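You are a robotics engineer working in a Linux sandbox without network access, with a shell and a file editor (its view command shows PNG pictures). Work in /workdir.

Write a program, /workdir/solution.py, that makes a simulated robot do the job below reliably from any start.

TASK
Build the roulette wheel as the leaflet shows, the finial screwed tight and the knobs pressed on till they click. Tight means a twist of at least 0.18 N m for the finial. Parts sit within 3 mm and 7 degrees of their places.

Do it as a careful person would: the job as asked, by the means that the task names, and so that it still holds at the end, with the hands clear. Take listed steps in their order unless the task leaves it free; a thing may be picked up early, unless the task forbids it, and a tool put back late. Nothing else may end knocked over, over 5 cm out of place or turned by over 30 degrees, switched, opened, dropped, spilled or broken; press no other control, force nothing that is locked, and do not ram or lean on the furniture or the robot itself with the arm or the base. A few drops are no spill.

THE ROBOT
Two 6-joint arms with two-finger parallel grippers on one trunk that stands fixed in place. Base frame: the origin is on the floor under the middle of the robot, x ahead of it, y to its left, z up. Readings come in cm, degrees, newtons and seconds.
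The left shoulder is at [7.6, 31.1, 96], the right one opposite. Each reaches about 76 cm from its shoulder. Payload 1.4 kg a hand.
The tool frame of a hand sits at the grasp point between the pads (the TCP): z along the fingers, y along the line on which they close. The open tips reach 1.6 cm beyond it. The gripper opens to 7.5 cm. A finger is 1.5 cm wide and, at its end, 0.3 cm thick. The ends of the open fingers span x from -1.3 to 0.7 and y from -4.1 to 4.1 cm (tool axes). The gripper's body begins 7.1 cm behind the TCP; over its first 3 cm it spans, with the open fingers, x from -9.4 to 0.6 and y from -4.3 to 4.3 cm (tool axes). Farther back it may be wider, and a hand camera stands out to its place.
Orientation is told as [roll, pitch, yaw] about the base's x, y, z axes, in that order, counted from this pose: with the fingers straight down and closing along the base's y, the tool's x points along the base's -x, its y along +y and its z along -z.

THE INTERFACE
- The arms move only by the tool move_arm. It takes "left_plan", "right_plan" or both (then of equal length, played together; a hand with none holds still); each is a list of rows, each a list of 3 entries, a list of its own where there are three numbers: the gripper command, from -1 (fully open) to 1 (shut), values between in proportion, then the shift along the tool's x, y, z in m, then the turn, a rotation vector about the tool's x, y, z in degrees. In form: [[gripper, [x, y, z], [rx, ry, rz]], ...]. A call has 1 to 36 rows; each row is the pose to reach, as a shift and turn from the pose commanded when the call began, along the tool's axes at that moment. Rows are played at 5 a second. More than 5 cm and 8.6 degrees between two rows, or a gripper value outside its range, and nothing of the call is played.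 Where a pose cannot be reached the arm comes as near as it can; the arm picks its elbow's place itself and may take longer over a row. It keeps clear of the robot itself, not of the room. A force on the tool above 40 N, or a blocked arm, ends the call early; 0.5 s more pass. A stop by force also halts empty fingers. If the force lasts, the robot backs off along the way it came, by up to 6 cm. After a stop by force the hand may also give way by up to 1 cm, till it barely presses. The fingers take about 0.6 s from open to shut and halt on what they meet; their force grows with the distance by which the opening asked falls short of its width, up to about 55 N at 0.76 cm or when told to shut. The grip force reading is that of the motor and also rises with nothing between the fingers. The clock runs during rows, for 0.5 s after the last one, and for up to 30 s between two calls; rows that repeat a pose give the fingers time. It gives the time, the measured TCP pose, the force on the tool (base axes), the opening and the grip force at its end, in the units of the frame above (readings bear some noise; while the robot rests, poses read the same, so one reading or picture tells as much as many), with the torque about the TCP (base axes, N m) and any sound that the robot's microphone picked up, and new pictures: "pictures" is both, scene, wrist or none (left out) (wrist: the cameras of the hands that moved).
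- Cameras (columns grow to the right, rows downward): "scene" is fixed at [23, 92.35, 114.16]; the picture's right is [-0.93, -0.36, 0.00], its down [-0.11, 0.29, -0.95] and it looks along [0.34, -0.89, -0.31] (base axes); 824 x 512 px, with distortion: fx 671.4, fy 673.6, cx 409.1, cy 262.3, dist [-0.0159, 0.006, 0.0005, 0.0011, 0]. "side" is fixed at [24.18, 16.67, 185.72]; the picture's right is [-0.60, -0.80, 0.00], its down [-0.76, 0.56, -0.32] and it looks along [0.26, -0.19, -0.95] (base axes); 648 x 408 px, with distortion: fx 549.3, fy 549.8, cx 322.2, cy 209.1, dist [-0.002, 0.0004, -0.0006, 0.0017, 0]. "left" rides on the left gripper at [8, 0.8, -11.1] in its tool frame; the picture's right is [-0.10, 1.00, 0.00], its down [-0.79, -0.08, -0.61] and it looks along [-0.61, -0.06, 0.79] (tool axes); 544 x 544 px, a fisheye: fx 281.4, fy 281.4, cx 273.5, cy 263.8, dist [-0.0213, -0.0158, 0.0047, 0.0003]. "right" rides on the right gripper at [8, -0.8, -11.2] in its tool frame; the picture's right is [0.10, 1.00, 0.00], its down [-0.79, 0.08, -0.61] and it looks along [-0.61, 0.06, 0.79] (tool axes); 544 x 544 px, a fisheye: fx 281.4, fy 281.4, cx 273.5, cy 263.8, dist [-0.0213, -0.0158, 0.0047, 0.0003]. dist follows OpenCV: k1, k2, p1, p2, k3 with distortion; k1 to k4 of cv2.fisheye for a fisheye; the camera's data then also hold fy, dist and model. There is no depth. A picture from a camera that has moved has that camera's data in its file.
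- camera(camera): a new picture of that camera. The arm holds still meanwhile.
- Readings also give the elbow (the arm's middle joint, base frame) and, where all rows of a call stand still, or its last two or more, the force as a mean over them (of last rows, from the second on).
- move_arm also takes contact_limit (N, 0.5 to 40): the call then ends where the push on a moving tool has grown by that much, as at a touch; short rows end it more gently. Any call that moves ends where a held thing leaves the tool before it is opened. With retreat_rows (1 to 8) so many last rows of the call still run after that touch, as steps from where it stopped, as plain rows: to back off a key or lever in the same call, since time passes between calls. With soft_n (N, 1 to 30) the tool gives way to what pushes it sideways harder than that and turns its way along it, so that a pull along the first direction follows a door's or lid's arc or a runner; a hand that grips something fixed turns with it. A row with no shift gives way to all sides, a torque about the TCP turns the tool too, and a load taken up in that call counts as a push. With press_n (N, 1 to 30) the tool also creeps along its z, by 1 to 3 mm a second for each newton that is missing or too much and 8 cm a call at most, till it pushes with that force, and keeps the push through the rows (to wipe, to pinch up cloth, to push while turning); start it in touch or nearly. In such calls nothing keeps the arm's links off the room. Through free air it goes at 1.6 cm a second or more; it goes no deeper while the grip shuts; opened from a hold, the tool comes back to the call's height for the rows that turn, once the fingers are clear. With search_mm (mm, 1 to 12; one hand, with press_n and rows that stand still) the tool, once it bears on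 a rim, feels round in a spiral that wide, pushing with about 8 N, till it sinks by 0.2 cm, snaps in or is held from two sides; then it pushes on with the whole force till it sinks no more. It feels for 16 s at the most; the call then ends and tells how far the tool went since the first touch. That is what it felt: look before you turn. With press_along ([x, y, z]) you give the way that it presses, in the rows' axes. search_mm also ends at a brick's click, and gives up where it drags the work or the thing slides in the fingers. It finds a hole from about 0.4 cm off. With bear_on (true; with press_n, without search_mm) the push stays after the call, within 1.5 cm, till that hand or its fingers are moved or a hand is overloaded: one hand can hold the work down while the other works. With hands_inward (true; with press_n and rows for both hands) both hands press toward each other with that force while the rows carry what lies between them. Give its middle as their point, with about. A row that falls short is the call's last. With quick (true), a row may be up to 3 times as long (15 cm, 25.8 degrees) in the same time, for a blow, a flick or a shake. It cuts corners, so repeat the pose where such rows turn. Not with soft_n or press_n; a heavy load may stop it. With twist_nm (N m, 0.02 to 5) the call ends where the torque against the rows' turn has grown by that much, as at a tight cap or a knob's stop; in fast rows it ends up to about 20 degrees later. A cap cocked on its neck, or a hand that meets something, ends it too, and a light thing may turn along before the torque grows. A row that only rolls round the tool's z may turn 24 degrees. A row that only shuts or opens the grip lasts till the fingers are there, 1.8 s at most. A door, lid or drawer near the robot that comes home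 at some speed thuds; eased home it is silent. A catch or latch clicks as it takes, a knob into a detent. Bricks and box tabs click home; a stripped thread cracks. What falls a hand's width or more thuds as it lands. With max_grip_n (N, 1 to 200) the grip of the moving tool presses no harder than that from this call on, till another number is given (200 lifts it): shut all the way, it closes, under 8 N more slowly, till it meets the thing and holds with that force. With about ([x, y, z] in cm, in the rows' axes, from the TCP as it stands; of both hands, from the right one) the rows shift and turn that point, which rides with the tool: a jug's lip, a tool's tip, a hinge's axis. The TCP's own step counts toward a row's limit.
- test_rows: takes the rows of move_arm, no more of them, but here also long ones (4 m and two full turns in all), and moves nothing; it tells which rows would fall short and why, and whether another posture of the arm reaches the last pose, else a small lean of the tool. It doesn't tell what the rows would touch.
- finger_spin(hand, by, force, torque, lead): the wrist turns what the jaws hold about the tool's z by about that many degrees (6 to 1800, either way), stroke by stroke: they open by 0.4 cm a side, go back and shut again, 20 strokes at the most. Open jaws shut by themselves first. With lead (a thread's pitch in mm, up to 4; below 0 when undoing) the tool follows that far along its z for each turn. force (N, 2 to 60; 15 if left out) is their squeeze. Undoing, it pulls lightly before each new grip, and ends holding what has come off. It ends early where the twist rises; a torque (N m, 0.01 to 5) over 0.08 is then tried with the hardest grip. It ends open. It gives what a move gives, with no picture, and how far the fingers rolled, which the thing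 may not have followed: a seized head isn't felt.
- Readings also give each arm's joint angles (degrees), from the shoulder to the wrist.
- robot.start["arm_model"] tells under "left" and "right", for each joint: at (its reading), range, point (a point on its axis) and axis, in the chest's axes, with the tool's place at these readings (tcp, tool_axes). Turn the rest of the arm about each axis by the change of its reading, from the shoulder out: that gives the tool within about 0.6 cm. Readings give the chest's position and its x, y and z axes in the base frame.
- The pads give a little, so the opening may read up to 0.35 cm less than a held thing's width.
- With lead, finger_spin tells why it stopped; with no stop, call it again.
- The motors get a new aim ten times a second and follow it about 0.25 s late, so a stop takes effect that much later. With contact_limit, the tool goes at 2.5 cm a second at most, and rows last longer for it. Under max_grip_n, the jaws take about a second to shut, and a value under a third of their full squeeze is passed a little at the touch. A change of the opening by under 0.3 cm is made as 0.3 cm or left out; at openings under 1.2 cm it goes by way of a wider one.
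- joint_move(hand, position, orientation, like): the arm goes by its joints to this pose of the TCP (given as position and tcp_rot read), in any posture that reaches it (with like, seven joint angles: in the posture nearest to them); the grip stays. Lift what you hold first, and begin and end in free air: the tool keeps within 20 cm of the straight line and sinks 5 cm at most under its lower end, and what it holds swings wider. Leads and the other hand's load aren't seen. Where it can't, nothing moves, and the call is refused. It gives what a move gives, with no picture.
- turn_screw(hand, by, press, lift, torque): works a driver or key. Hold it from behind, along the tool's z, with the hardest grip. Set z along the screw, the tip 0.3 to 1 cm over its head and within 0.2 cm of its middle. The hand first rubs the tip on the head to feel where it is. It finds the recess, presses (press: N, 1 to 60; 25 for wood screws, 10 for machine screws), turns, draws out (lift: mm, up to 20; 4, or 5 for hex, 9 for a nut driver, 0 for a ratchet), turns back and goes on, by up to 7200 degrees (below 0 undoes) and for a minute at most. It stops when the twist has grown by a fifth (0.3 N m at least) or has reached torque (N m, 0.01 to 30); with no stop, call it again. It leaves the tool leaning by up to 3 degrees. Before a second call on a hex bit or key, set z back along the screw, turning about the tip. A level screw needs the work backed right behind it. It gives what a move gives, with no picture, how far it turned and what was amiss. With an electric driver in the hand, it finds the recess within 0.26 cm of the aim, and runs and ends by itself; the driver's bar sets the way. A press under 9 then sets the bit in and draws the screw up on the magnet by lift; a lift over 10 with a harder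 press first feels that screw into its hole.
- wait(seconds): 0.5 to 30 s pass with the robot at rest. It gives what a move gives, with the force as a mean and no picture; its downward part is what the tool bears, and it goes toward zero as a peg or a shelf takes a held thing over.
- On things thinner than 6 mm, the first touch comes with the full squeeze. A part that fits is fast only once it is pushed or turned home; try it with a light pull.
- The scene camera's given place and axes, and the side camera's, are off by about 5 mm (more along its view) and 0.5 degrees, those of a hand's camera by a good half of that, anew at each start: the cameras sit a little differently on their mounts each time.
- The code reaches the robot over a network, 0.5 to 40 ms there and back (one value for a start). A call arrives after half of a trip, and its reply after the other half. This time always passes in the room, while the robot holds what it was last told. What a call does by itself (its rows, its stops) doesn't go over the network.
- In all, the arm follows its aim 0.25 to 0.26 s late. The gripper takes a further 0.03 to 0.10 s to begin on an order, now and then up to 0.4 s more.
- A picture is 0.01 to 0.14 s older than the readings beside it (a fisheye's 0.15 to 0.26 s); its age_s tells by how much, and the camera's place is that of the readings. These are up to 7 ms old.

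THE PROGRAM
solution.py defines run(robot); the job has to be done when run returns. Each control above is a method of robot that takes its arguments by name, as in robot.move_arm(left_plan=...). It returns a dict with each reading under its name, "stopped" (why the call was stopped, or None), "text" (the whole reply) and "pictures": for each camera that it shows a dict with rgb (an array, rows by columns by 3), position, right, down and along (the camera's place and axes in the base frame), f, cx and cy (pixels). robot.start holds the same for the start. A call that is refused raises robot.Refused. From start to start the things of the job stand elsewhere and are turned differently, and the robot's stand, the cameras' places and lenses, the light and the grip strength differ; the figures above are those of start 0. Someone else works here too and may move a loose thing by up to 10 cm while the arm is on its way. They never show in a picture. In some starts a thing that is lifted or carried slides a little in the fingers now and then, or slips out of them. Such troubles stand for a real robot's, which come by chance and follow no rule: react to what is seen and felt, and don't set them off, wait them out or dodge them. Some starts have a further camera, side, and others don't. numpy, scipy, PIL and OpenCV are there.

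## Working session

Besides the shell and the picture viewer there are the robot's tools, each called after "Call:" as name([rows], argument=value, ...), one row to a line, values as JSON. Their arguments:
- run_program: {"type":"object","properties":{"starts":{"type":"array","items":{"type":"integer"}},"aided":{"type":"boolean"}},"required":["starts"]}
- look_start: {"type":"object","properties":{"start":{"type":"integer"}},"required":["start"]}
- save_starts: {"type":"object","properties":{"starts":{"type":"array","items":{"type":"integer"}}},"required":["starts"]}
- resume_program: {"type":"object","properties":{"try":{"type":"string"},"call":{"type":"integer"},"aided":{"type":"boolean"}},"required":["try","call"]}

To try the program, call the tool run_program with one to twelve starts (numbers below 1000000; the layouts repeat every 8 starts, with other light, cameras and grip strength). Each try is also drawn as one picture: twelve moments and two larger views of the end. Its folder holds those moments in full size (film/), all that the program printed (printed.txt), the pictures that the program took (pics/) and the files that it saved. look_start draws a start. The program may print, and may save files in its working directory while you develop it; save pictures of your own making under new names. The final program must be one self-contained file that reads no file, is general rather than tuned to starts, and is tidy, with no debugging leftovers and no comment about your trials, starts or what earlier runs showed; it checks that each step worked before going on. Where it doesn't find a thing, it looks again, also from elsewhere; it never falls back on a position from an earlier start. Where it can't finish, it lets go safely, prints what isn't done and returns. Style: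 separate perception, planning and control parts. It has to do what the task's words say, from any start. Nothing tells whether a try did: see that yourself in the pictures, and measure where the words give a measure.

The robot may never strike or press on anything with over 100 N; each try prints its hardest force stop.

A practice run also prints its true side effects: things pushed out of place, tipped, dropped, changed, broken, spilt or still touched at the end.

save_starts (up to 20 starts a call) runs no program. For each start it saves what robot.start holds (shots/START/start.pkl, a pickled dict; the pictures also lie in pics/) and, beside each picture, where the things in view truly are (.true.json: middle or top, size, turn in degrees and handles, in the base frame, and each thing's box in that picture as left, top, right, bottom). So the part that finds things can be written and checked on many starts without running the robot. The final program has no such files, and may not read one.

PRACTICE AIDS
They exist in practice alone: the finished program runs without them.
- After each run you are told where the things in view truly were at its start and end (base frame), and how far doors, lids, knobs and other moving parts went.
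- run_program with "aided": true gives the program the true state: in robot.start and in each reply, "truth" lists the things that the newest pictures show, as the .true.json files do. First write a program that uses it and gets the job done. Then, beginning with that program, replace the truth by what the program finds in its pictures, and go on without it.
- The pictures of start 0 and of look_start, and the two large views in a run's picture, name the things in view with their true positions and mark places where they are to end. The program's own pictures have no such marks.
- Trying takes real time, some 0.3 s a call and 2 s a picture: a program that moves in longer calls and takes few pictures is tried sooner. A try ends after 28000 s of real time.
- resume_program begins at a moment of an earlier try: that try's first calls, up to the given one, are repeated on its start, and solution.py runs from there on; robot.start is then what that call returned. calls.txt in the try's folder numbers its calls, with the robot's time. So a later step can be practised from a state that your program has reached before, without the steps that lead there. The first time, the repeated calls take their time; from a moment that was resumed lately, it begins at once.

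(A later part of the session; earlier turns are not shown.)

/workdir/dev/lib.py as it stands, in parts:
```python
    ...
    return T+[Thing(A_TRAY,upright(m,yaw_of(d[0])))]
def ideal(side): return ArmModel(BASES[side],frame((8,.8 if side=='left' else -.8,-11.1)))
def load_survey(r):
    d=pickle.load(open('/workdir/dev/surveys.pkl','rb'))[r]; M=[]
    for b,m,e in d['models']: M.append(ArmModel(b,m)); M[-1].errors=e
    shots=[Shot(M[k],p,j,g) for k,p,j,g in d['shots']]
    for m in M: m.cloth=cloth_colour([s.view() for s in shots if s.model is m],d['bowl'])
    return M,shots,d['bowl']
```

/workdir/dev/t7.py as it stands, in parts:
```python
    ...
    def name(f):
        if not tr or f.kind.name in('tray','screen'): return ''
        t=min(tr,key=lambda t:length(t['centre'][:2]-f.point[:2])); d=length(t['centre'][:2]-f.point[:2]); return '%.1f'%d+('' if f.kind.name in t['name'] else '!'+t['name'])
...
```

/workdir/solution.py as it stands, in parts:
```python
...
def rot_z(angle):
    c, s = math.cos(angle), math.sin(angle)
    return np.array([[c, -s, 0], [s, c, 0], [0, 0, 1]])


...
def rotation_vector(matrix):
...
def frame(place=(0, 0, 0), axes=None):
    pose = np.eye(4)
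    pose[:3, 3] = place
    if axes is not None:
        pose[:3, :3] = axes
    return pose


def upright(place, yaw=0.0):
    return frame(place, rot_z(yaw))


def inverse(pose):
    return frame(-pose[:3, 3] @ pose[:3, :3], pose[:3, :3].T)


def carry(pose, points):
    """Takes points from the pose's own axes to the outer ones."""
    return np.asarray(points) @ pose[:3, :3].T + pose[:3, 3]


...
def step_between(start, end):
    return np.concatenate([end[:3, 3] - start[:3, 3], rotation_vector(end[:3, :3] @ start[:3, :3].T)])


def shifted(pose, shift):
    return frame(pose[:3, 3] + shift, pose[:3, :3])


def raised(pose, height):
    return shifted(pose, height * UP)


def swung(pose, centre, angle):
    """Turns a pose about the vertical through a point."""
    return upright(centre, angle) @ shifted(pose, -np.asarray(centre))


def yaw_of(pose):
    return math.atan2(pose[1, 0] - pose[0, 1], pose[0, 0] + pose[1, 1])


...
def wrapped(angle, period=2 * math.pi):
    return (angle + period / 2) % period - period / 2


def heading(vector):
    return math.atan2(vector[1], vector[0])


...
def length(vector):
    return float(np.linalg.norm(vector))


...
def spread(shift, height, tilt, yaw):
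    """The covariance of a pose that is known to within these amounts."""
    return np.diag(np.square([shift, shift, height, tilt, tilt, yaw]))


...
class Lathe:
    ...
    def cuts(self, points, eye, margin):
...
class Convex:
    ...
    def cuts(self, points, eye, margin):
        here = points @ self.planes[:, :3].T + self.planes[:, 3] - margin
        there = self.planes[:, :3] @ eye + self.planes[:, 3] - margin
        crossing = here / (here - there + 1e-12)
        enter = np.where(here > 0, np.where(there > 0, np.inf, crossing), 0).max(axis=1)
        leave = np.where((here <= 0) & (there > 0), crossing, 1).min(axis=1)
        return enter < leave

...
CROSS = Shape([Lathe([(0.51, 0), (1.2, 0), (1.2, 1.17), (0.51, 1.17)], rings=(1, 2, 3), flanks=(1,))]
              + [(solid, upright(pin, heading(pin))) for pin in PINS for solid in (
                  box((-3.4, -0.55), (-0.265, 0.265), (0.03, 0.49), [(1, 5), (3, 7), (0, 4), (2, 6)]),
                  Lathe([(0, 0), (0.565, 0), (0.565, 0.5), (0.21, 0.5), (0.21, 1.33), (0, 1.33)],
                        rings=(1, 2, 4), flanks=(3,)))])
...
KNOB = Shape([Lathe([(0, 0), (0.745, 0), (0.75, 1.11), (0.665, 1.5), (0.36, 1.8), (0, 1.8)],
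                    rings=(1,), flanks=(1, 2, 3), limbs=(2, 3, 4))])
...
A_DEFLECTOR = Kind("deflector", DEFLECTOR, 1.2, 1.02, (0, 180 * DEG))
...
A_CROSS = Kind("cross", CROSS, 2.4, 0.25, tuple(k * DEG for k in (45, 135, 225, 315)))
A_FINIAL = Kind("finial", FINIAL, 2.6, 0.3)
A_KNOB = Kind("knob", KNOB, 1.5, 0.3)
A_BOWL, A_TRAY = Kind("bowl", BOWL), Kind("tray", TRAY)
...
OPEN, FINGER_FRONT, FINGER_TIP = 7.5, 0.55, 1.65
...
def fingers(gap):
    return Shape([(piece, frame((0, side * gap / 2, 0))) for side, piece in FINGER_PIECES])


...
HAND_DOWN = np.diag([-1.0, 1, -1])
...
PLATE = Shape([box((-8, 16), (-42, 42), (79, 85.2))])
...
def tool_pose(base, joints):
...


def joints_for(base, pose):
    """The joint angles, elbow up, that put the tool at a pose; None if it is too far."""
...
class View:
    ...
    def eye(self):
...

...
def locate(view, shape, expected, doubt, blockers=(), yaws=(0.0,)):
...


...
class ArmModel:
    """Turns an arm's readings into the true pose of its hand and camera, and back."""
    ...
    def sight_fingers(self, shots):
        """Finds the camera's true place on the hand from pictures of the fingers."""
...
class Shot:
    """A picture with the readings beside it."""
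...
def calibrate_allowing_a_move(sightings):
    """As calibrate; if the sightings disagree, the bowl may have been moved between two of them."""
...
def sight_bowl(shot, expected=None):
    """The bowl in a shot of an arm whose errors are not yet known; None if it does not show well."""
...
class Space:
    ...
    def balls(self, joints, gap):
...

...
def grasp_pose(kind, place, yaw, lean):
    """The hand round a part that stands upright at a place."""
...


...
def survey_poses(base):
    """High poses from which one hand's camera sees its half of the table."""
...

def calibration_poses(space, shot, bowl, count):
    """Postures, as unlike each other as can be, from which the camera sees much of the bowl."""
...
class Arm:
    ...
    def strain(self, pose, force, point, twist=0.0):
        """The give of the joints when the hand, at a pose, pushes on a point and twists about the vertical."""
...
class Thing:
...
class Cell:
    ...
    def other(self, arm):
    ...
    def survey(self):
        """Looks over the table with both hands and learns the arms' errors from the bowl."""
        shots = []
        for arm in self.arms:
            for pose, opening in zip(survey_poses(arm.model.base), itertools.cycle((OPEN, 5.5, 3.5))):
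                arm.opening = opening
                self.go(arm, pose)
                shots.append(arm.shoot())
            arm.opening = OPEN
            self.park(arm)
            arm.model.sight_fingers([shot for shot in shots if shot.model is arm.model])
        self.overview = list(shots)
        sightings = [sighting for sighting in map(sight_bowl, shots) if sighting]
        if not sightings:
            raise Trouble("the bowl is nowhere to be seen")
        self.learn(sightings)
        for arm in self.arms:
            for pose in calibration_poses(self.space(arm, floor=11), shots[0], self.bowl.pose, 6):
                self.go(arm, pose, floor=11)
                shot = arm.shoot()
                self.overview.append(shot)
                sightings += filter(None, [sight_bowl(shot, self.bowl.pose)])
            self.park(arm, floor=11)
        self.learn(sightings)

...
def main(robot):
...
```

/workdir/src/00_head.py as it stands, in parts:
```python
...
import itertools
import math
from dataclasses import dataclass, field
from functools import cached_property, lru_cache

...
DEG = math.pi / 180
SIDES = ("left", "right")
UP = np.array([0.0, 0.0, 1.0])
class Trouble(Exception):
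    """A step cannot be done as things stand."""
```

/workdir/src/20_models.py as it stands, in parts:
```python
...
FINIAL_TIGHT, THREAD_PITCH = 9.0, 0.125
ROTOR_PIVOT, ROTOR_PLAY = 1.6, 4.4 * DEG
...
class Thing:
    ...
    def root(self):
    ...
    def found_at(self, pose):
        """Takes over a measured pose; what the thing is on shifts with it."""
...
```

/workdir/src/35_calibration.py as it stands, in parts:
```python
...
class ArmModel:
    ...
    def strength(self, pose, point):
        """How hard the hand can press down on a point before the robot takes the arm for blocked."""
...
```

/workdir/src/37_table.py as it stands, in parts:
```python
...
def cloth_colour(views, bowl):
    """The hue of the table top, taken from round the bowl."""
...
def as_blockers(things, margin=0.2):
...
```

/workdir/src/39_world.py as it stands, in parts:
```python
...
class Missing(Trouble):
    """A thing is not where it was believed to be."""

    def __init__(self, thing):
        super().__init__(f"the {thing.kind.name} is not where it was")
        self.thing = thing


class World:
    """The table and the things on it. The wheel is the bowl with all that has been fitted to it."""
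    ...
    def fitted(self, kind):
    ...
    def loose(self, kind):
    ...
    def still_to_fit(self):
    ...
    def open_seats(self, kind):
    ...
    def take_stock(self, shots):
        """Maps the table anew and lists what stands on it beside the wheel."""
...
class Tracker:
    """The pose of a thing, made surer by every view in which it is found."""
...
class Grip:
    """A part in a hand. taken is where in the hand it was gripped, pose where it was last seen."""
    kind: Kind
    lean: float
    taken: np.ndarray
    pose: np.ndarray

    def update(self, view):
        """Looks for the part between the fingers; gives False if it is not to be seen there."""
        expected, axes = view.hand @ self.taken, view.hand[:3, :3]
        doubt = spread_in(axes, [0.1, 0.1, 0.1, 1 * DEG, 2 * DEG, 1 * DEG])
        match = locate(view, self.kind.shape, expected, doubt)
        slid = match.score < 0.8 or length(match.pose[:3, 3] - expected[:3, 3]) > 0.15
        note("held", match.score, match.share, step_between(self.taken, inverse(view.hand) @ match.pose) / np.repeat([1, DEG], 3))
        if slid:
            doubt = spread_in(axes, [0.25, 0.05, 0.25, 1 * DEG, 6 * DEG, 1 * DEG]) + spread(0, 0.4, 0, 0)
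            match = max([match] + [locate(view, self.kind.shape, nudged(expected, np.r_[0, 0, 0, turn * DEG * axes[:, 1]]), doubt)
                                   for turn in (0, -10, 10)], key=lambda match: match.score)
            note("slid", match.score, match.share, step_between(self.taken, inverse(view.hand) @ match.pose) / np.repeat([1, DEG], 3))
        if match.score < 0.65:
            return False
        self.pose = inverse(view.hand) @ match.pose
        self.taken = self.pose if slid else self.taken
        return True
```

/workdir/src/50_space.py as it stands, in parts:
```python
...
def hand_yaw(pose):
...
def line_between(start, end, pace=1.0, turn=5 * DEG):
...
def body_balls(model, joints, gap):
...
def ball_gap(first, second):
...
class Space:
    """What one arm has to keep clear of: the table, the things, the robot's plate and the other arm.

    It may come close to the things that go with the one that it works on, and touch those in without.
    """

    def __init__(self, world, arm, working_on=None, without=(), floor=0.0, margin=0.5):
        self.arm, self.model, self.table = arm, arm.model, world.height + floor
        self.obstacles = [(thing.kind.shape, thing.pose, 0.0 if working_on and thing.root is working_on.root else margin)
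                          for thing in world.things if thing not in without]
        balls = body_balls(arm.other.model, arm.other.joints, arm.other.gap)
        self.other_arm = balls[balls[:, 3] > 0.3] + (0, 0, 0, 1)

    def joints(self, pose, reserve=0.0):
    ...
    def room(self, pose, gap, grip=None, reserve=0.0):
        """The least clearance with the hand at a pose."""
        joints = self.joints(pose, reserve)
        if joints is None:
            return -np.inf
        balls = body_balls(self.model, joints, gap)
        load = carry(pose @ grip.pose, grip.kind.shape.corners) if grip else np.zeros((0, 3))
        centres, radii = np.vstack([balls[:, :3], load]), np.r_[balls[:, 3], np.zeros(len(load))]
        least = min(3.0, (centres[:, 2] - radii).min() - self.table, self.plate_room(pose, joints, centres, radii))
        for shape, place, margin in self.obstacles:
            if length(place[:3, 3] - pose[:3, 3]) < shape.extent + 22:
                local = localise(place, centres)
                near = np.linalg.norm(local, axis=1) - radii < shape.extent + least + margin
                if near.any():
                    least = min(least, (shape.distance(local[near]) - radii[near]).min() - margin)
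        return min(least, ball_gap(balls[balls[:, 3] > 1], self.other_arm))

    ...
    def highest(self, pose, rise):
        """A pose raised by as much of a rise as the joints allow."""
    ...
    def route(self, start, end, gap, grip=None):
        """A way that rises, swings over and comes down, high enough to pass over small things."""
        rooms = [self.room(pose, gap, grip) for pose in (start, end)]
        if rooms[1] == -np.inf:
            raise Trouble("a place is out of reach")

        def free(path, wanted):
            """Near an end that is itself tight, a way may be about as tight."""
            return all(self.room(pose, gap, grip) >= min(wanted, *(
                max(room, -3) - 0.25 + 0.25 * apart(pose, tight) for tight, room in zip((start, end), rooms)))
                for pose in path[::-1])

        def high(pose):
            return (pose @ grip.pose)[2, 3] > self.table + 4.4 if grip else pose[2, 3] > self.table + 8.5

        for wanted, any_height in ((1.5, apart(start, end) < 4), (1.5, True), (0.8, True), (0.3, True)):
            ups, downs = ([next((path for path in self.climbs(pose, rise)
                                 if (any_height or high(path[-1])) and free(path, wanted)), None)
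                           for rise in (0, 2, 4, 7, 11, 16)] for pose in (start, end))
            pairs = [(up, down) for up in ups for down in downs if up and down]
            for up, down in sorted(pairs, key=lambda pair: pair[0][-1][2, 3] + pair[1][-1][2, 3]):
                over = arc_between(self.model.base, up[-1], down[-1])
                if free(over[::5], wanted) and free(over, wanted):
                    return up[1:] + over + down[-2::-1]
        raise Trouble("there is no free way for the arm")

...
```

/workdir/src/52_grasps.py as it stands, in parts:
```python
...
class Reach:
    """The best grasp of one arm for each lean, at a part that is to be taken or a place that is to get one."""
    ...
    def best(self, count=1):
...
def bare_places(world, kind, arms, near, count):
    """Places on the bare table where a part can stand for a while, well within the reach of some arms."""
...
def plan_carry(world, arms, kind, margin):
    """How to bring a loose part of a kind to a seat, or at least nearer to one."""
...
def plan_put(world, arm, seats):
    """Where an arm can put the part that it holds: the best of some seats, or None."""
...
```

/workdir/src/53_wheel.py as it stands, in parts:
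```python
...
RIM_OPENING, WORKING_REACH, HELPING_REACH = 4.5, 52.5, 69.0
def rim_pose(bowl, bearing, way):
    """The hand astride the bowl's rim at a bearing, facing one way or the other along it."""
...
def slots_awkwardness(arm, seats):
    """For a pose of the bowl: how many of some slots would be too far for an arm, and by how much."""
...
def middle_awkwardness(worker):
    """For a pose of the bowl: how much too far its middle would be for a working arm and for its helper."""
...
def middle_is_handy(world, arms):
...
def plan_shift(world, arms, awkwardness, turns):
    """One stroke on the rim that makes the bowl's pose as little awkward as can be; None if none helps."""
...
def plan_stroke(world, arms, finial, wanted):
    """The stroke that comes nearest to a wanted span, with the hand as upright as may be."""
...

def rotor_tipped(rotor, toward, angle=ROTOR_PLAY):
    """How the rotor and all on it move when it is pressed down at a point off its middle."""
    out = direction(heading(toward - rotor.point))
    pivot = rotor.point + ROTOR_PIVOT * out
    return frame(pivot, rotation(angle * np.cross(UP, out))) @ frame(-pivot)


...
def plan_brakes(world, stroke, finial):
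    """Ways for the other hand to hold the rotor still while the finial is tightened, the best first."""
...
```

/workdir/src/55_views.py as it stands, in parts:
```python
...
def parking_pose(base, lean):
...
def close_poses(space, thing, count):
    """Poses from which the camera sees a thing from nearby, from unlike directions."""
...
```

```bash
cd /workdir; python - <<'E'
p='src/50_space.py'; s=open(p).read()
s=s.replace('''        balls = body_balls(arm.other.model, arm.other.joints, arm.other.gap)
        self.other_arm = balls[balls[:, 3] > 0.3] + (0, 0, 0, 1)
''','''        self.other_arm = None
''')
s=s.replace("        return min(least, ball_gap(balls[balls[:, 3] > 1], self.other_arm))","        return least if self.other_arm is None else min(least, ball_gap(balls[balls[:, 3] > 0.3], self.other_arm) - 1)")
s=s.replace('''        rooms = [self.room(pose, gap, grip) for pose in (start, end)]
''','''        other = self.arm.other
        self.other_arm = body_balls(other.model, other.joints, other.gap)
        rooms = [self.room(pose, gap, grip) for pose in (start, end)]
''')
s=s.replace("the table, the things, the robot's plate and the other arm.","the table, the things, the robot's plate and, on a route, the other arm.")
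open(p,'w').write(s)
p='src/53_wheel.py'; s=open(p).read()
s=s.replace('''def rotor_tipped(''','''def plan_spin(world, arms):
    """How far to spin the rotor clockwise so that an empty pin faces the nearer arm; 0 if there is no need."""
    arm = min(arms, key=lambda arm: length(world.bowl.point - arm.model.base))
    seats = world.open_seats(A_KNOB)
    if any(grasp.cost < 2 for seat in seats for grasp in Reach(world, arm, seat).best()):
        return 0.0
    facing = heading(arm.model.base - world.bowl.point)
    angle = min((heading(seat.point - world.bowl.point) - facing + 25 * DEG) % (2 * math.pi) for seat in seats) - 25 * DEG
    return angle if angle > 25 * DEG else 0.0


def rotor_tipped(''')
open(p,'w').write(s)
E
cat > src/60_arm.py <<'E'
# ======================================================================================
# Control
# ======================================================================================

SHAKE = np.array([0.6, 1.7, -1.5, 0.9, 0.6, 0.5]) * DEG


class Dropped(Trouble):
    """A part has left the fingers."""


def reading_of(reply, side):
    turn = Rotation.from_euler("xyz", reply[side + "_tcp_rot"], degrees=True).as_matrix()
    return frame(reply[side + "_position"], turn @ HAND_DOWN)


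def camera_of(picture):
    left, _, right = np.linalg.svd(np.array([picture["right"], picture["down"], picture["along"]], float).T)
    return frame(picture["position"], left @ right)


def quiver(aims, first, last):
    """Adds to rows of joint angles a to-and-fro whose strength runs from first to last."""
    strengths = np.linspace(first, last, len(aims))
    return [aim + SHAKE * strength * (-1) ** k for k, (aim, strength) in enumerate(zip(aims, strengths))]


class Link:
    """The robot, its newest readings, and the sounds that it has picked up."""

    def __init__(self, robot):
        self.robot, self.reply, self.sounds = robot, robot.start, ""

    def move(self, side, rows):
        try:
            self.reply = self.robot.move_arm(**{side + "_plan": rows})
        except self.robot.Refused as refusal:
            raise Trouble(f"the robot refused a move: {refusal}") from None
        self.sounds += f"{self.reply.get('heard') or ''}"
        return self.reply["stopped"]

    def picture(self, side):
        return self.robot.camera(camera=side)["pictures"][side]


class Arm:
    """Moves one hand to true poses. Friction in the joints is shaken out by a fading quiver."""

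    def __init__(self, link, side):
        self.link, self.side, self.other = link, side, None
        self.aim = reading_of(link.reply, side)
        base = np.array(link.reply["chest position"], float) + (6, 30 if side == "left" else -30, 0)
        picture = link.reply["pictures"][side]
        self.model = ArmModel(base, inverse(self.aim) @ camera_of(picture), picture)
        self.opening, self.grip, self.parked = OPEN, None, False
        self.lag = np.zeros(6)

    @property
    def joints(self):
        return joints_for(self.model.base, reading_of(self.link.reply, self.side))

    @property
    def hand(self):
        return self.model.hand(self.joints)

    @property
    def gap(self):
        return self.link.reply[self.side + "_finger_gap"]

    @property
    def twist(self):
        """The torque that resists a clockwise turn about the vertical."""
        return self.link.reply[self.side + "_ft_torque"][2]

    def joints_at(self, pose):
        joints = self.model.joints(pose)
        if joints is None:
            raise Trouble("a place is out of reach")
        return joints

    def aim_for(self, pose):
        return self.joints_at(pose) + self.lag

    def play(self, aims):
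        """Plays rows of joint angles."""
        poses, self.parked = [self.aim], False
        for joints in aims:
            poses += line_between(poses[-1], tool_pose(self.model.base, joints), 4.9, 8.4 * DEG)
        for first in range(1, len(poses), 36):
            batch = poses[first:first + 36]
            steps = [inverse(self.aim) @ pose for pose in batch]
            stop = self.link.move(self.side, [[1 - 2 * self.opening / OPEN, (step[:3, 3] / 100).tolist(),
                                               (rotation_vector(step[:3, :3]) / DEG).tolist()] for step in steps])
            self.aim = tool_pose(self.model.base, self.joints + self.lag) if stop else batch[-1]
            if self.grip and self.gap < 0.4 * self.grip.kind.gap:
                name, self.grip = self.grip.kind.name, None
                raise Dropped(f"the {name} slipped out of the fingers")
            if stop:
                raise Trouble(f"the {self.side} arm was stopped: {stop}")

    def follow(self, path, speed):
        """Runs along a dense path at so many cm a row, starting and ending gently."""
        self.play(self.paced(path, speed) + [self.aim_for(path[-1])])

    def paced(self, path, speed):
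        aims = np.array([joints_for(self.model.base, self.aim)] + [self.aim_for(pose) for pose in path])
        steps = [step_between(a, b) for a, b in zip([self.hand] + path, path)]
        rows = np.cumsum([0] + [max(length(step[:3]) / speed, length(step[3:]) / (7.5 * DEG), 1e-6) for step in steps])
        count = math.ceil(rows[-1]) + 1
        paces = np.minimum(1, 0.5 * np.minimum(np.arange(1, count + 1), np.arange(count, 0, -1)))
        times = np.cumsum(paces) / paces.sum() * rows[-1]
        return list(np.array([np.interp(times, rows, column) for column in aims.T]).T)

    def settle(self, pose, within=0.05):
        """Brings the hand, in free air, exactly to a nearby pose, and learns how it trails its aim there."""
        for _ in range(3):
            aim = self.aim_for(pose)
            self.play(self.paced(line_between(self.hand, pose), 1.5) + quiver([aim] * 10, 1.0, 0.0))
            self.lag = aim - self.joints
            if length(self.hand[:3, 3] - pose[:3, 3]) < within:
                break

    def glide(self, start, end):
        """Goes slowly and with a quiver from one pose toward another; gives how much too high it ends."""
        aims = [self.aim_for(pose) for pose in line_between(start, end, 0.17)]
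        self.play(quiver(aims, 0.8, 0.5) + quiver(aims[-1:] * 5, 0.5, 0.0))
        return self.hand[2, 3] - end[2, 3]

    def press(self, pose, force, point):
        """Stays at a pose while pushing on a point with a force."""
        aim = self.aim_for(pose) + self.model.strain(pose, force, point)
        self.play(list(np.linspace(joints_for(self.model.base, self.aim), aim, 4))[1:] + quiver([aim] * 4, 0.4, 0.0))

    def relax(self):
        """Stops pushing on anything."""
        self.play(list(np.linspace(joints_for(self.model.base, self.aim), self.joints + self.lag, 4))[1:])

    def set_grip(self, opening):
        self.opening = opening
        self.play([joints_for(self.model.base, self.aim)] * 2)

    def shoot(self):
        load = (self.grip.kind.shape, self.grip.pose) if self.grip else None
        return Shot(self.model, self.link.picture(self.side), self.joints, self.gap, load)
E
cat > src/70_cell.py <<'E'
class Cell:
    """The two arms, how they get about, and how they look round."""

    def __init__(self, robot):
        self.link, self.world = Link(robot), World()
        self.arms = [Arm(self.link, side) for side in SIDES]
        self.arms[0].other, self.arms[1].other = self.arms[::-1]
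        self.surveys = 0

    def travel(self, arm, pose, floor=0.0):
        path = Space(self.world, arm, floor=floor, margin=0.3).route(arm.hand, pose, max(arm.gap, arm.opening * (not arm.grip)), arm.grip)
        arm.follow(path, 3.0 if arm.grip else 4.5)

    def go(self, arm, pose, opening=None, floor=0.0, within=0.3):
        """Brings a hand to a pose, with the other arm out of the way, and opens it there as wanted."""
        self.park(arm.other, floor)
        self.travel(arm, pose, floor)
        arm.opening = arm.opening if opening is None else opening
        arm.settle(pose, within)

    def park(self, arm, floor=0.0):
        if not arm.parked:
            self.travel(arm, parking_pose(arm.model.base, arm.grip.lean if arm.grip else 5 * DEG), floor)
            arm.parked = True

    def rise(self, arm, height):
        arm.settle(Space(self.world, arm).highest(arm.hand, height), 0.3)

    def shots_from(self, arm, poses, floor=0.0):
        """Takes a picture at each of some poses that the hand can get to."""
        for pose, opening in zip(poses, itertools.cycle((OPEN, 5.5, 3.5))):
            try:
                self.go(arm, pose, opening, floor, within=np.inf)
            except Trouble as trouble:
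                note("no shot", trouble)
                continue
            yield arm.shoot()

    def overview(self):
        self.surveys += 1
        return [shot for arm in self.arms if not arm.grip
                for shot in self.shots_from(arm, survey_poses(arm.model.base, self.surveys - 1))]

    def survey(self):
        """Looks over the table with both hands and learns the arms' errors from the bowl."""
        for arm in sorted(self.arms, key=lambda arm: abs(arm.hand[1, 3])):
            self.park(arm)
        shots, sightings = [], []
        while not sightings:
            if self.surveys == 3:
                raise Trouble("the bowl is nowhere to be seen")
            shots = self.overview()
            for arm in self.arms:
                arm.model.sight_fingers([shot for shot in shots if shot.model is arm.model])
            sightings = list(filter(None, map(sight_bowl, shots)))
        self.learn(shots, sightings)
        for arm in self.arms:
            poses = calibration_poses(Space(self.world, arm, floor=11), self.world.bowl.pose, 6)
            for shot in self.shots_from(arm, poses, floor=11):
                shots.append(shot)
                sightings += filter(None, [sight_bowl(shot, self.world.bowl.pose)])
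        if self.learn(shots, sightings) > 1:
            self.world.take_stock(self.overview())

    def learn(self, shots, sightings):
        """Sets up the arms' models and the world anew; gives the number of places where the bowl has stood."""
        result, world = calibrate_allowing_a_move(sightings), self.world
        for model, errors in result.errors.items():
            model.errors = errors
        world.bowl = Thing(A_BOWL, result.bowls[-1])
        world.height, world.things = world.bowl.point[2], [world.bowl]
        note("learn", len(sightings), result.cost, np.round(result.misfits, 1), world.bowl.point, yaw_of(world.bowl.pose) / DEG, len(result.bowls))
        for arm in self.arms:
            arm.model.cloth = cloth_colour([shot.view() for shot in shots if shot.model is arm.model], world.bowl.pose)
        world.take_stock(shots)
        return len(result.bowls)

    def find_bowl(self, shots):
        """Takes the bowl's pose from the first of some shots that shows it well; gives False if none does."""
        bowl = self.world.bowl
        for shot in shots:
            sighting = sight_bowl(shot, bowl.pose, self.world.filled_slots)
            if sighting and length(sighting.bowl[:3, 3] - carry(shot.view().hand, shot.model.mount[:3, 3])) < 48:
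                note("bowl", step_between(bowl.pose, sighting.bowl) / np.repeat([1, DEG], 3))
                bowl.place = upright((*sighting.bowl[:2, 3], self.world.height), yaw_of(sighting.bowl))
                return True
        return False

    def seek_bowl(self):
        """Looks for the bowl from above its last place, with a free hand, and then from farther off."""
        for arm in sorted(self.arms, key=lambda arm: length(self.world.bowl.point - arm.model.base)):
            if not arm.grip:
                poses = calibration_poses(Space(self.world, arm, floor=13), self.world.bowl.pose, 3)
                if self.find_bowl(self.shots_from(arm, poses + survey_poses(arm.model.base, 0), floor=13)):
                    return
        raise Trouble("the bowl is nowhere to be seen")
E
cat > src/80_fitter.py <<'E'
class Fitter:
    """Takes parts and puts them down or into their seats, checking each step."""

    PROBES = [(0, 0), (0.13, 0), (-0.13, 0), (0, 0.13), (0, -0.13), (0.27, 0), (-0.27, 0)]

    def __init__(self, cell):
        self.cell, self.world = cell, cell.world

    def look(self, arm, *trackers, yaws=(0.0,)):
        """Takes a picture, and finds in it what the hand holds and the tracked things."""
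        shot = arm.shoot()
        if arm.grip:
            if not arm.grip.update(shot.view(past_load=False)):
                raise Trouble(f"the {arm.grip.kind.name} sits askew in the fingers")
            shot.load = (arm.grip.kind.shape, arm.grip.pose)
        view = shot.view()
        for tracker in trackers:
            if not tracker.update(view, yaws):
                raise Missing(tracker.thing, shot)
            tracker.thing.found_at(tracker.pose)
        return view

    def approach(self, grasp):
        """Brings the open hand round a loose part, looking as it comes down."""
        arm, part, kind = grasp.arm, grasp.thing, grasp.thing.kind
        turn = grasp.yaw - yaw_of(part.pose)

        def hand():
            return grasp_pose(kind, part.pose, yaw_of(part.pose) + turn if kind.grip_turns else grasp.yaw, grasp.lean)

        space = Space(self.world, arm, part, without=[part], margin=0)
        tracker = Tracker(self.world, part, spread(0.7, 0.3, 0.4 * DEG, 4 * DEG))
        if PLATE.cuts(part.point[None], carry(raised(hand(), 3), arm.model.mount[:3, 3]), 1.2)[0]:
            for pose in close_poses(Space(self.world, arm), part, 2):
                self.cell.go(arm, pose, OPEN)
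                self.look(arm, tracker)
        self.cell.go(arm, space.highest(hand(), 5), kind.opening)
        if part.on:
            view = self.look(arm, Tracker(self.world, part.on, tracker.doubt))
            tracker = Tracker(self.world, part, spread(0.2, 0.15, 0.6 * DEG, 3 * DEG))
            if not tracker.update(view):
                raise Missing(part)
            part.found_at(tracker.pose)
        else:
            self.look(arm, tracker)
        if not tracker.sightings:
            raise Missing(part)
        for rise in (min(kind.height - kind.tip_height, 2) + 0.5, 0):
            arm.settle(space.highest(hand(), rise))
            self.look(arm, tracker)

    def take(self, grasp):
        arm, part, kind = grasp.arm, grasp.thing, grasp.thing.kind
        self.approach(grasp)
        held = inverse(arm.hand) @ part.pose
        arm.set_grip(0)
        note("closed", kind.name, arm.gap, held[:3, 3])
        if abs(arm.gap - kind.gap) > 0.3:
            arm.set_grip(kind.opening)
            raise Missing(part)
        self.world.things.remove(part)
        arm.grip = Grip(kind, grasp.lean, held, held, Thing(kind, part.place, part.on))
        self.cell.rise(arm, 2)
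        self.look(arm)

    def let_go(self, arm, thing):
        """Opens the hand, leaving a thing behind, and draws back a little."""
        arm.grip = None
        self.world.things.append(thing)
        arm.set_grip(thing.kind.opening)
        self.cell.rise(arm, min(thing.kind.height - thing.kind.tip_height, 2) + 1)

    @staticmethod
    def hand_for(grasp, place):
        """The hand's pose that has its part upright at a place."""
        pose = upright(place[:3, 3], yaw_of(place)) @ inverse(grasp.arm.grip.pose)
        turn = wrapped(grasp.yaw - hand_yaw(pose))
        return swung(pose, place[:3, 3], round(turn / math.pi) * math.pi if grasp.thing.kind is A_DEFLECTOR else turn)

    def put(self, grasp):
        if grasp.thing.on is None:
            self.set_down(grasp)
        else:
            self.seat(grasp)

    def set_down(self, grasp):
        """Stands the held part on the table."""
        arm, place = grasp.arm, grasp.thing
        self.cell.go(arm, raised(self.hand_for(grasp, place.pose), 2))
        self.look(arm)
        pose = self.hand_for(grasp, place.pose)
        arm.settle(raised(pose, 0.9), 0.1)
        arm.glide(raised(pose, 0.9), raised(pose, -0.6))
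        arm.relax()
        left_at = arm.hand @ arm.grip.pose
        part = Thing(place.kind, upright(left_at[:3, 3], yaw_of(left_at)))
        note("set down", part.kind.name, step_between(place.pose, left_at)[:3])
        self.let_go(arm, part)

    def seat(self, grasp):
        """Lowers the held part into its seat, lets go, and sees that it sits there."""
        arm, seat, kind = grasp.arm, grasp.thing, grasp.thing.kind
        tracker = Tracker(self.world, seat.on, spread(0.5, 0.3, 0.4 * DEG, (4 if kind is A_KNOB else 2) * DEG))

        def hand():
            mouth = tracker.pose @ raised(seat.place, kind.entry)
            return self.hand_for(grasp, raised(mouth, -kind.entry))

        self.cell.go(arm, Space(self.world, arm).highest(hand(), kind.entry + (3.3 if kind is A_DEFLECTOR else 2.2)))
        self.look(arm, tracker, yaws=np.array([0, -8, 8, -16, 16] if kind is A_KNOB else [0]) * DEG)
        arm.settle(raised(hand(), kind.entry + 0.6))
        self.look(arm, tracker)
        pose = self.enter(arm, hand(), kind)
        if kind is A_KNOB:
            self.click_on(arm, pose, seat)
        elif kind is A_FINIAL:
            self.start_thread(arm, pose, seat)
        arm.relax()
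        yaw = yaw_of(arm.hand @ arm.grip.pose) - yaw_of(seat.on.pose)
        part = Thing(kind, seat.place if kind is A_DEFLECTOR else upright(seat.place[:3, 3], yaw), seat.on)
        self.let_go(arm, part)
        self.confirm(arm, part, tracker)

    def enter(self, arm, pose, kind):
        """Feels the held part down to a pose, trying a little to the sides if it stands on a rim."""
        depth = 0.15 if kind is A_KNOB else -0.35
        for probe in self.PROBES:
            aside = shifted(pose, rot_z(hand_yaw(pose)) @ (*probe, 0))
            arm.settle(raised(aside, kind.entry + 0.3))
            level, short = kind.entry + 0.3, 0.0
            for drop in (1.3, 2, 2, 2):
                if level > depth and short < 0.45:
                    start, level = level, max(depth, level - drop)
                    short = arm.glide(raised(aside, start), raised(aside, level))
                    note("glide", kind.name, probe, level, short, arm.hand[:2, 3] - aside[:2, 3])
            if level + short < max(depth, 0) + 0.27:
                return aside
            arm.relax()
        raise Trouble(f"the {kind.name} does not go into its seat")

    def click_on(self, arm, pose, seat):
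        """Presses the held knob on till it clicks, going with the rotor as that tips."""
        link, rotor = self.cell.link, seat.on.on
        strength, link.sounds = arm.model.strength(pose, seat.point), ""
        for force, share in zip((3, 6, 9, 13, 16, 19, 22, 25), (0, 0.45, 1, 1, 1, 1, 1, 1)):
            if "snap" not in link.sounds and force < strength + 3:
                tipped = rotor_tipped(rotor, seat.point, share * ROTOR_PLAY)
                arm.press(tipped @ pose, -min(force, strength) * tipped[:3, 2], carry(tipped, seat.point))
                note("press", force, strength, step_between(pose, arm.hand) / np.repeat([1, DEG], 3), link.sounds)
        arm.press(tipped @ pose, -3 * UP, seat.point)
        arm.press(pose, 0 * UP, seat.point)
        if "snap" not in link.sounds:
            raise Trouble("a knob does not click on")

    def start_thread(self, arm, pose, seat):
        """Gives the finial its first part of a turn before it is let go."""
        space = Space(self.world, arm, seat)
        poses = [swung(raised(pose, -0.35), seat.point, -turn * DEG) for turn in range(6, 121, 6)]
        poses = list(itertools.takewhile(lambda pose: space.room(raised(pose, 0.35), 3.8, reserve=4 * DEG) > 0, poses))
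        arm.play([arm.aim_for(pose) for pose in poses + poses[-1:] * 2])

    def confirm(self, arm, part, tracker):
        """Sees that a part that has been let go sits in its seat; if not, it counts as loose."""
        view = arm.shoot().view()
        tracker.doubt = tracker.doubt + spread(0.1, 0.1, 0.3 * DEG, (4 if part.kind is A_KNOB else 0.5) * DEG)
        tracker.update(view)
        expected = tracker.pose @ part.place
        match = locate(view, part.kind.shape, expected, spread(0.1, 0.3, 3 * DEG, 3 * DEG), self.world.blockers(part))
        step = step_between(expected, match.pose)
        note("confirm", part.kind.name, match.score, match.share, step / np.repeat([1, DEG], 3))
        if match.score < 0.65 or length(step[:3]) > 0.4 or length(step[3:5]) > 7 * DEG:
            note("NOT SEATED")
E
cat > src/85_turner.py <<'E'
class Turner:
    """Turns the finial, the rotor by it, and the bowl by its rim."""

    def __init__(self, cell, fitter):
        self.cell, self.world, self.fitter = cell, cell.world, fitter
        self.idle_twist, self.tries = 0.0, 0

    def surround(self, arm, finial, yaw, lean, tipped=np.eye(4)):
        """Brings the open hand round the finial; gives a function from the hand's yaw to its pose there."""
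        tracker = Tracker(self.world, finial, spread(0.4, 0.3, 0.8 * DEG, 1 * DEG), tipped @ finial.pose)

        def hand(yaw):
            return frame(tracker.pose[:3, 3], tipped[:3, :3]) @ grasp_pose(A_FINIAL, np.eye(4), yaw, lean)

        space = Space(self.world, arm)
        self.cell.travel(arm, space.highest(hand(yaw), 4.5))
        arm.opening = A_FINIAL.opening + 0.4
        for rise in (4, 1.6, 0):
            arm.settle(space.highest(hand(yaw), rise), 0.3 if rise > 2 else 0.05)
            shot = arm.shoot()
            if not tracker.update(shot.view()):
                raise Missing(finial, shot)
        return hand, tracker

    @staticmethod
    def grip_finial(arm):
        arm.set_grip(0)
        if abs(arm.gap - A_FINIAL.gap) > 0.3:
            raise Trouble("the fingers have missed the finial")

    def run_down(self, finial):
        """Screws the finial down stroke by stroke, until it must be seated and the rotor turns with it."""
        stroke = plan_stroke(self.world, self.cell.arms, finial, 130 * DEG)
        arm, ends, twists = stroke.arm, [], []
        note("stroke", arm.side, stroke.lean / DEG, stroke.first / DEG, stroke.last / DEG)
        self.cell.park(arm.other)
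        hand, tracker = self.surround(arm, finial, stroke.last, stroke.lean)
        for yaw in (stroke.last, stroke.first):
            arm.follow([hand(between) for between in np.linspace(hand_yaw(arm.hand), yaw, 30)], 2)
            arm.settle(hand(yaw))
            tracker.doubt = tracker.doubt + spread(0.12, 0.04, 0.3 * DEG, 0.1 * DEG)
            tracker.update(arm.shoot().view())
            ends.append(np.r_[yaw, tracker.pose[:3, 3], arm.lag])
        finial.found_at(tracker.pose)
        steps = np.linspace(ends[1], ends[0], 2 + int(stroke.span / (7.5 * DEG)))
        start = finial.place[2, 3]

        def aims(rows, push=0.0):
            height = finial.place[2, 3] - start - push
            return [arm.joints_at(grasp_pose(A_FINIAL, frame(row[1:4] + height * UP), row[0], stroke.lean)) + row[4:] for row in rows]

        turns = (start - FINIAL_TIGHT) / THREAD_PITCH + 1.3
        for _ in range(math.ceil(turns * 2 * math.pi / stroke.span)):
            self.grip_finial(arm)
            arm.play(aims([*steps, steps[-1]], push=0.3))
            twists.append(arm.twist)
            note("stroke", arm.twist, arm.gap, step_between(hand(stroke.last), arm.hand) / np.repeat([1, DEG], 3))
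            lowest = max(FINIAL_TIGHT, finial.place[2, 3] - THREAD_PITCH * stroke.span / (2 * math.pi))
            finial.place = raised(finial.place, lowest - finial.place[2, 3])
            arm.play(aims(steps[-1:]))
            arm.set_grip(A_FINIAL.opening)
            arm.play(aims([*steps[::-1], steps[0]]))
        self.idle_twist = max(0.0, float(np.median(twists)))
        self.cell.rise(arm, 4)

    def tighten(self, finial):
        """Tightens the finial while the other hand holds the rotor down on the bowl."""
        stroke = plan_stroke(self.world, self.cell.arms, finial, 100 * DEG)
        brakes, self.tries = plan_brakes(self.world, stroke, finial), self.tries + 1
        if not brakes:
            raise Trouble("the other hand cannot hold the rotor")
        brake = brakes[3 * (self.tries - 1) % len(brakes)]
        worker, helper, rotor = stroke.arm, stroke.arm.other, finial.on
        self.cell.go(helper, raised(brake.pose, 3), 0)
        seen = Tracker(self.world, rotor, spread(0.6, 0.3, 0.4 * DEG, 1 * DEG))
        shot = helper.shoot()
        if not seen.update(shot.view()):
            raise Missing(rotor, shot)
        shift = seen.pose[:3, 3] - rotor.point
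        pose, point, tipped = shifted(brake.pose, shift), brake.point + shift, rotor_tipped(rotor, brake.point)
        helper.settle(raised(pose, 0.6), 0.1)
        forces = np.linspace(0, min(brake.strength, 14), 5)
        for force in forces[1:]:
            helper.press(raised(pose, -0.4), -force * UP, point)
        note("braking", forces[-1], step_between(pose, helper.hand) / np.repeat([1, DEG], 3))
        try:
            self.world.finial_tight = self.twist_home(finial, brake.stroke, tipped)
            self.cell.rise(worker, 4)
        finally:
            for force in forces[2::-1]:
                helper.press(pose, -force * UP, point)
        self.cell.park(worker)
        self.cell.rise(helper, 3)
        if not self.world.finial_tight:
            raise Trouble("the finial does not come tight")

    def twist_home(self, finial, stroke, tipped):
        """Turns in small steps until the twist is well above what is asked; gives False if it never is."""
        arm, yaws = stroke.arm, np.arange(stroke.first, stroke.last - 0.01, -5 * DEG)
        hand, _ = self.surround(arm, finial, stroke.first, stroke.lean, tipped)
        for _ in range(12):
            arm.settle(hand(stroke.first))
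            self.grip_finial(arm)
            twists = [0.0]
            for yaw in yaws[1:]:
                arm.play([arm.aim_for(hand(yaw))] * 3)
                twists.append(arm.twist - self.idle_twist)
                if min(twists[-2:]) > 0.28 or twists[-1] > 0.42:
                    break
            note("twists", self.idle_twist, np.array(twists))
            arm.relax()
            arm.set_grip(A_FINIAL.opening + 0.4)
            if sorted(twists)[-2] > 0.24 or twists[-1] > 0.42:
                return True
            arm.follow([hand(back) for back in yaws[::-1]], 2)
        return False

    def spin(self, finial, angle):
        """Spins the rotor clockwise by its tight finial."""
        stroke = plan_stroke(self.world, self.cell.arms, finial, angle)
        arm, cross = stroke.arm, self.world.fitted(A_CROSS)[0]
        note("spin", arm.side, angle / DEG, stroke.span / DEG, stroke.lean / DEG)
        self.cell.park(arm.other)
        hand, _ = self.surround(arm, finial, stroke.first, stroke.lean)
        self.grip_finial(arm)
        arm.follow([hand(yaw) for yaw in np.linspace(stroke.first, stroke.last, 30)], 2)
        arm.set_grip(A_FINIAL.opening)
        cross.place = swung(cross.place, cross.place[:3, 3], -stroke.span)
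        self.cell.rise(arm, 4)

    def find_cross(self):
        """Sees how the cross is turned, and on which of its pins the knobs are."""
        cross = self.world.fitted(A_CROSS)[0]
        arm = min(self.cell.arms, key=lambda arm: length(cross.point - arm.model.base))
        for pose in close_poses(Space(self.world, arm), cross, 3):
            self.cell.go(arm, pose, OPEN)
            view, knobs = arm.shoot().view(), self.world.fitted(A_KNOB)
            blockers = as_blockers(self.world.fitted(A_FINIAL), 0.05)
            match = locate(view, CROSS, cross.pose, spread(0.4, 0.3, 0.5 * DEG, 30 * DEG), blockers, np.arange(-45, 45, 5) * DEG)
            note("cross", match.score, step_between(cross.pose, match.pose) / np.repeat([1, DEG], 3))
            if match.score > 0.72:
                turned = [match.pose @ upright((0, 0, 0), quarter * 90 * DEG) for quarter in range(4)]
                doubt = spread(0.1, 0.1, 1 * DEG, 1 * DEG)
                cross.found_at(max(turned, key=lambda pose: sum(locate(view, KNOB, pose @ knob.place, doubt, blockers).score
                                                                for knob in knobs)))
                return
        raise Missing(self.world.bowl)

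    def shift_bowl(self, shift):
        """Takes the bowl by its rim and slides it."""
        arm, bowl = shift.arm, self.world.bowl
        note("shift", arm.side, shift.bearing / DEG, shift.way, step_between(bowl.pose, shift.goal) / np.repeat([1, DEG], 3))
        tracker = Tracker(self.world, bowl, spread(0.5, 0.3, 0.4 * DEG, 2 * DEG))
        self.cell.go(arm, raised(rim_pose(bowl.pose, shift.bearing, shift.way), 3), RIM_OPENING)
        self.fitter.look(arm, tracker)
        pose = rim_pose(bowl.pose, shift.bearing, shift.way)
        hold = inverse(bowl.pose) @ pose
        arm.settle(pose, 0.15)
        arm.set_grip(0)
        if not 1.5 < arm.gap < 2.5:
            raise Trouble("the fingers have missed the bowl's rim")
        goal = shifted(shift.goal, (bowl.point[2] - shift.goal[2, 3]) * UP)
        arm.follow([place @ hold for place in line_between(bowl.pose, goal, 0.5, 2 * DEG)], 0.8)
        arm.relax()
        arm.set_grip(RIM_OPENING)
        moved = arm.hand @ inverse(hold)
        bowl.place = upright((*moved[:2, 3], self.world.height), yaw_of(moved))
        self.cell.rise(arm, 4)
        self.cell.seek_bowl()
E
cat > src/90_job.py <<'E'
class Job:
    """Builds the wheel in the leaflet's order, and picks up the thread again after a setback."""

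    MOST_SETBACKS, MOST_SHIFTS = 20, 10

    def __init__(self, robot):
        self.cell = Cell(robot)
        self.world, self.arms = self.cell.world, self.cell.arms
        self.fitter = Fitter(self.cell)
        self.turner = Turner(self.cell, self.fitter)
        self.setbacks = self.shifts = 0
        self.cross_seen = False

    def build(self):
        if self.world.bowl is None:
            self.cell.survey()
        trouble = None
        while self.world.still_to_fit() or not self.world.finial_tight:
            mark(self)
            try:
                if trouble:
                    trouble, cause = None, trouble
                    self.recover(cause)
                self.advance()
            except Trouble as new:
                note("TROUBLE", new, where())
                trouble, self.setbacks = new, self.setbacks + 1
                if self.setbacks > self.MOST_SETBACKS:
                    raise

    def advance(self):
        """Does the next piece of work."""
        kind = (self.world.still_to_fit() + [A_KNOB])[0]
        holder = next((arm for arm in self.arms if arm.grip), None)
        if holder:
            self.finish_carry(holder)
        elif kind is not A_DEFLECTOR and not middle_is_handy(self.world, self.arms) and self.draw_bowl_in():
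            pass
        elif kind is A_KNOB and not self.world.finial_tight:
            self.screw()
        elif kind is not A_KNOB or self.present_pin():
            self.fetch(kind)

    def fetch(self, kind):
        """Takes a loose part toward its seat, unless the bowl has to be moved first."""
        if not self.world.loose(kind):
            raise Missing(Thing(kind, np.eye(4)))
        plan = plan_carry(self.world, self.arms, kind, 0.5)
        if kind is A_DEFLECTOR and plan.cost > FAIR_COST and self.turn_slots_near():
            return
        if plan.cost == np.inf:
            plan = plan_carry(self.world, self.arms, kind, 0.0)
        if plan.cost == np.inf:
            raise Trouble(f"no arm can bring the {kind.name} to its seat")
        note("PLAN", kind.name, plan.take.arm.side, "%.1f" % plan.cost, "lean %.0f yaws %.0f %.0f" % (plan.take.lean / DEG, plan.take.yaw / DEG, plan.put.yaw / DEG), plan.take.thing.point[:2], plan.put.thing.point)
        self.fitter.take(plan.take)
        self.fitter.put(plan.put)

    def finish_carry(self, arm):
        """Brings a part that is already in a hand to a seat, or else back to the table."""
        kind, home = arm.grip.kind, arm.grip.home
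        grasp = plan_put(self.world, arm, self.world.open_seats(kind)) if arm.grip.setbacks < 2 else None
        places = [home] if home.on else bare_places(self.world, kind, [arm], arm.hand[:3, 3], 8)
        grasp = grasp or plan_put(self.world, arm, places)
        arm.grip.setbacks += 1
        if grasp is None:
            raise Trouble(f"there is no place to put the {kind.name}")
        self.fitter.put(grasp)

    def shift_bowl(self, awkwardness, turns):
        shift = plan_shift(self.world, self.arms, awkwardness, turns) if self.shifts < self.MOST_SHIFTS else None
        if shift:
            self.shifts += 1
            self.turner.shift_bowl(shift)
        return shift is not None

    def turn_slots_near(self):
        part = self.world.loose(A_DEFLECTOR)[0]
        arm = min(self.arms, key=lambda arm: length(part.root.point - arm.model.base))
        return self.shift_bowl(slots_awkwardness(arm, self.world.open_seats(A_DEFLECTOR)), np.arange(-60, 61, 15) * DEG)

    def draw_bowl_in(self):
        parts = [thing.point for thing in self.world.loose(A_KNOB)] or [self.world.bowl.point]
        worker = min(self.arms, key=lambda arm: length(np.mean(parts + [self.world.bowl.point] * 4, axis=0) - arm.model.base))
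        return self.shift_bowl(middle_awkwardness(worker), np.array([0, -15, 15]) * DEG)

    def screw(self):
        finial, self.cross_seen = self.world.fitted(A_FINIAL)[0], False
        if finial.place[2, 3] > FINIAL_TIGHT + 0.01:
            self.turner.run_down(finial)
        else:
            self.turner.tighten(finial)

    def present_pin(self):
        """Gives True once the cross has been seen with an empty pin where a hand can press hard enough."""
        if not self.cross_seen:
            self.turner.find_cross()
            self.cross_seen = True
        angle = plan_spin(self.world, self.arms)
        if angle:
            self.cross_seen = False
            self.turner.spin(self.world.fitted(A_FINIAL)[0], angle)
        return not angle

    def back_off(self):
        """Takes both hands off the work; a part that is held stays held."""
        for arm in sorted(self.arms, key=lambda arm: -arm.hand[2, 3]):
            if not arm.parked:
                arm.relax()
                if not arm.grip and arm.opening == 0 and arm.gap > 0.3:
                    arm.set_grip(arm.gap + 1.5)
                self.cell.rise(arm, 4)

    def recover(self, trouble):
        """Brings what is known up to date after a setback."""
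        self.back_off()
        self.cross_seen = False
        if isinstance(trouble, Missing) and trouble.thing.root is self.world.bowl:
            self.cell.seek_bowl()
        elif isinstance(trouble, Missing) and trouble.thing.on:
            self.world.things.remove(trouble.thing)
        elif isinstance(trouble, (Missing, Dropped)):
            shots = self.cell.overview() + getattr(trouble, "shots", [])
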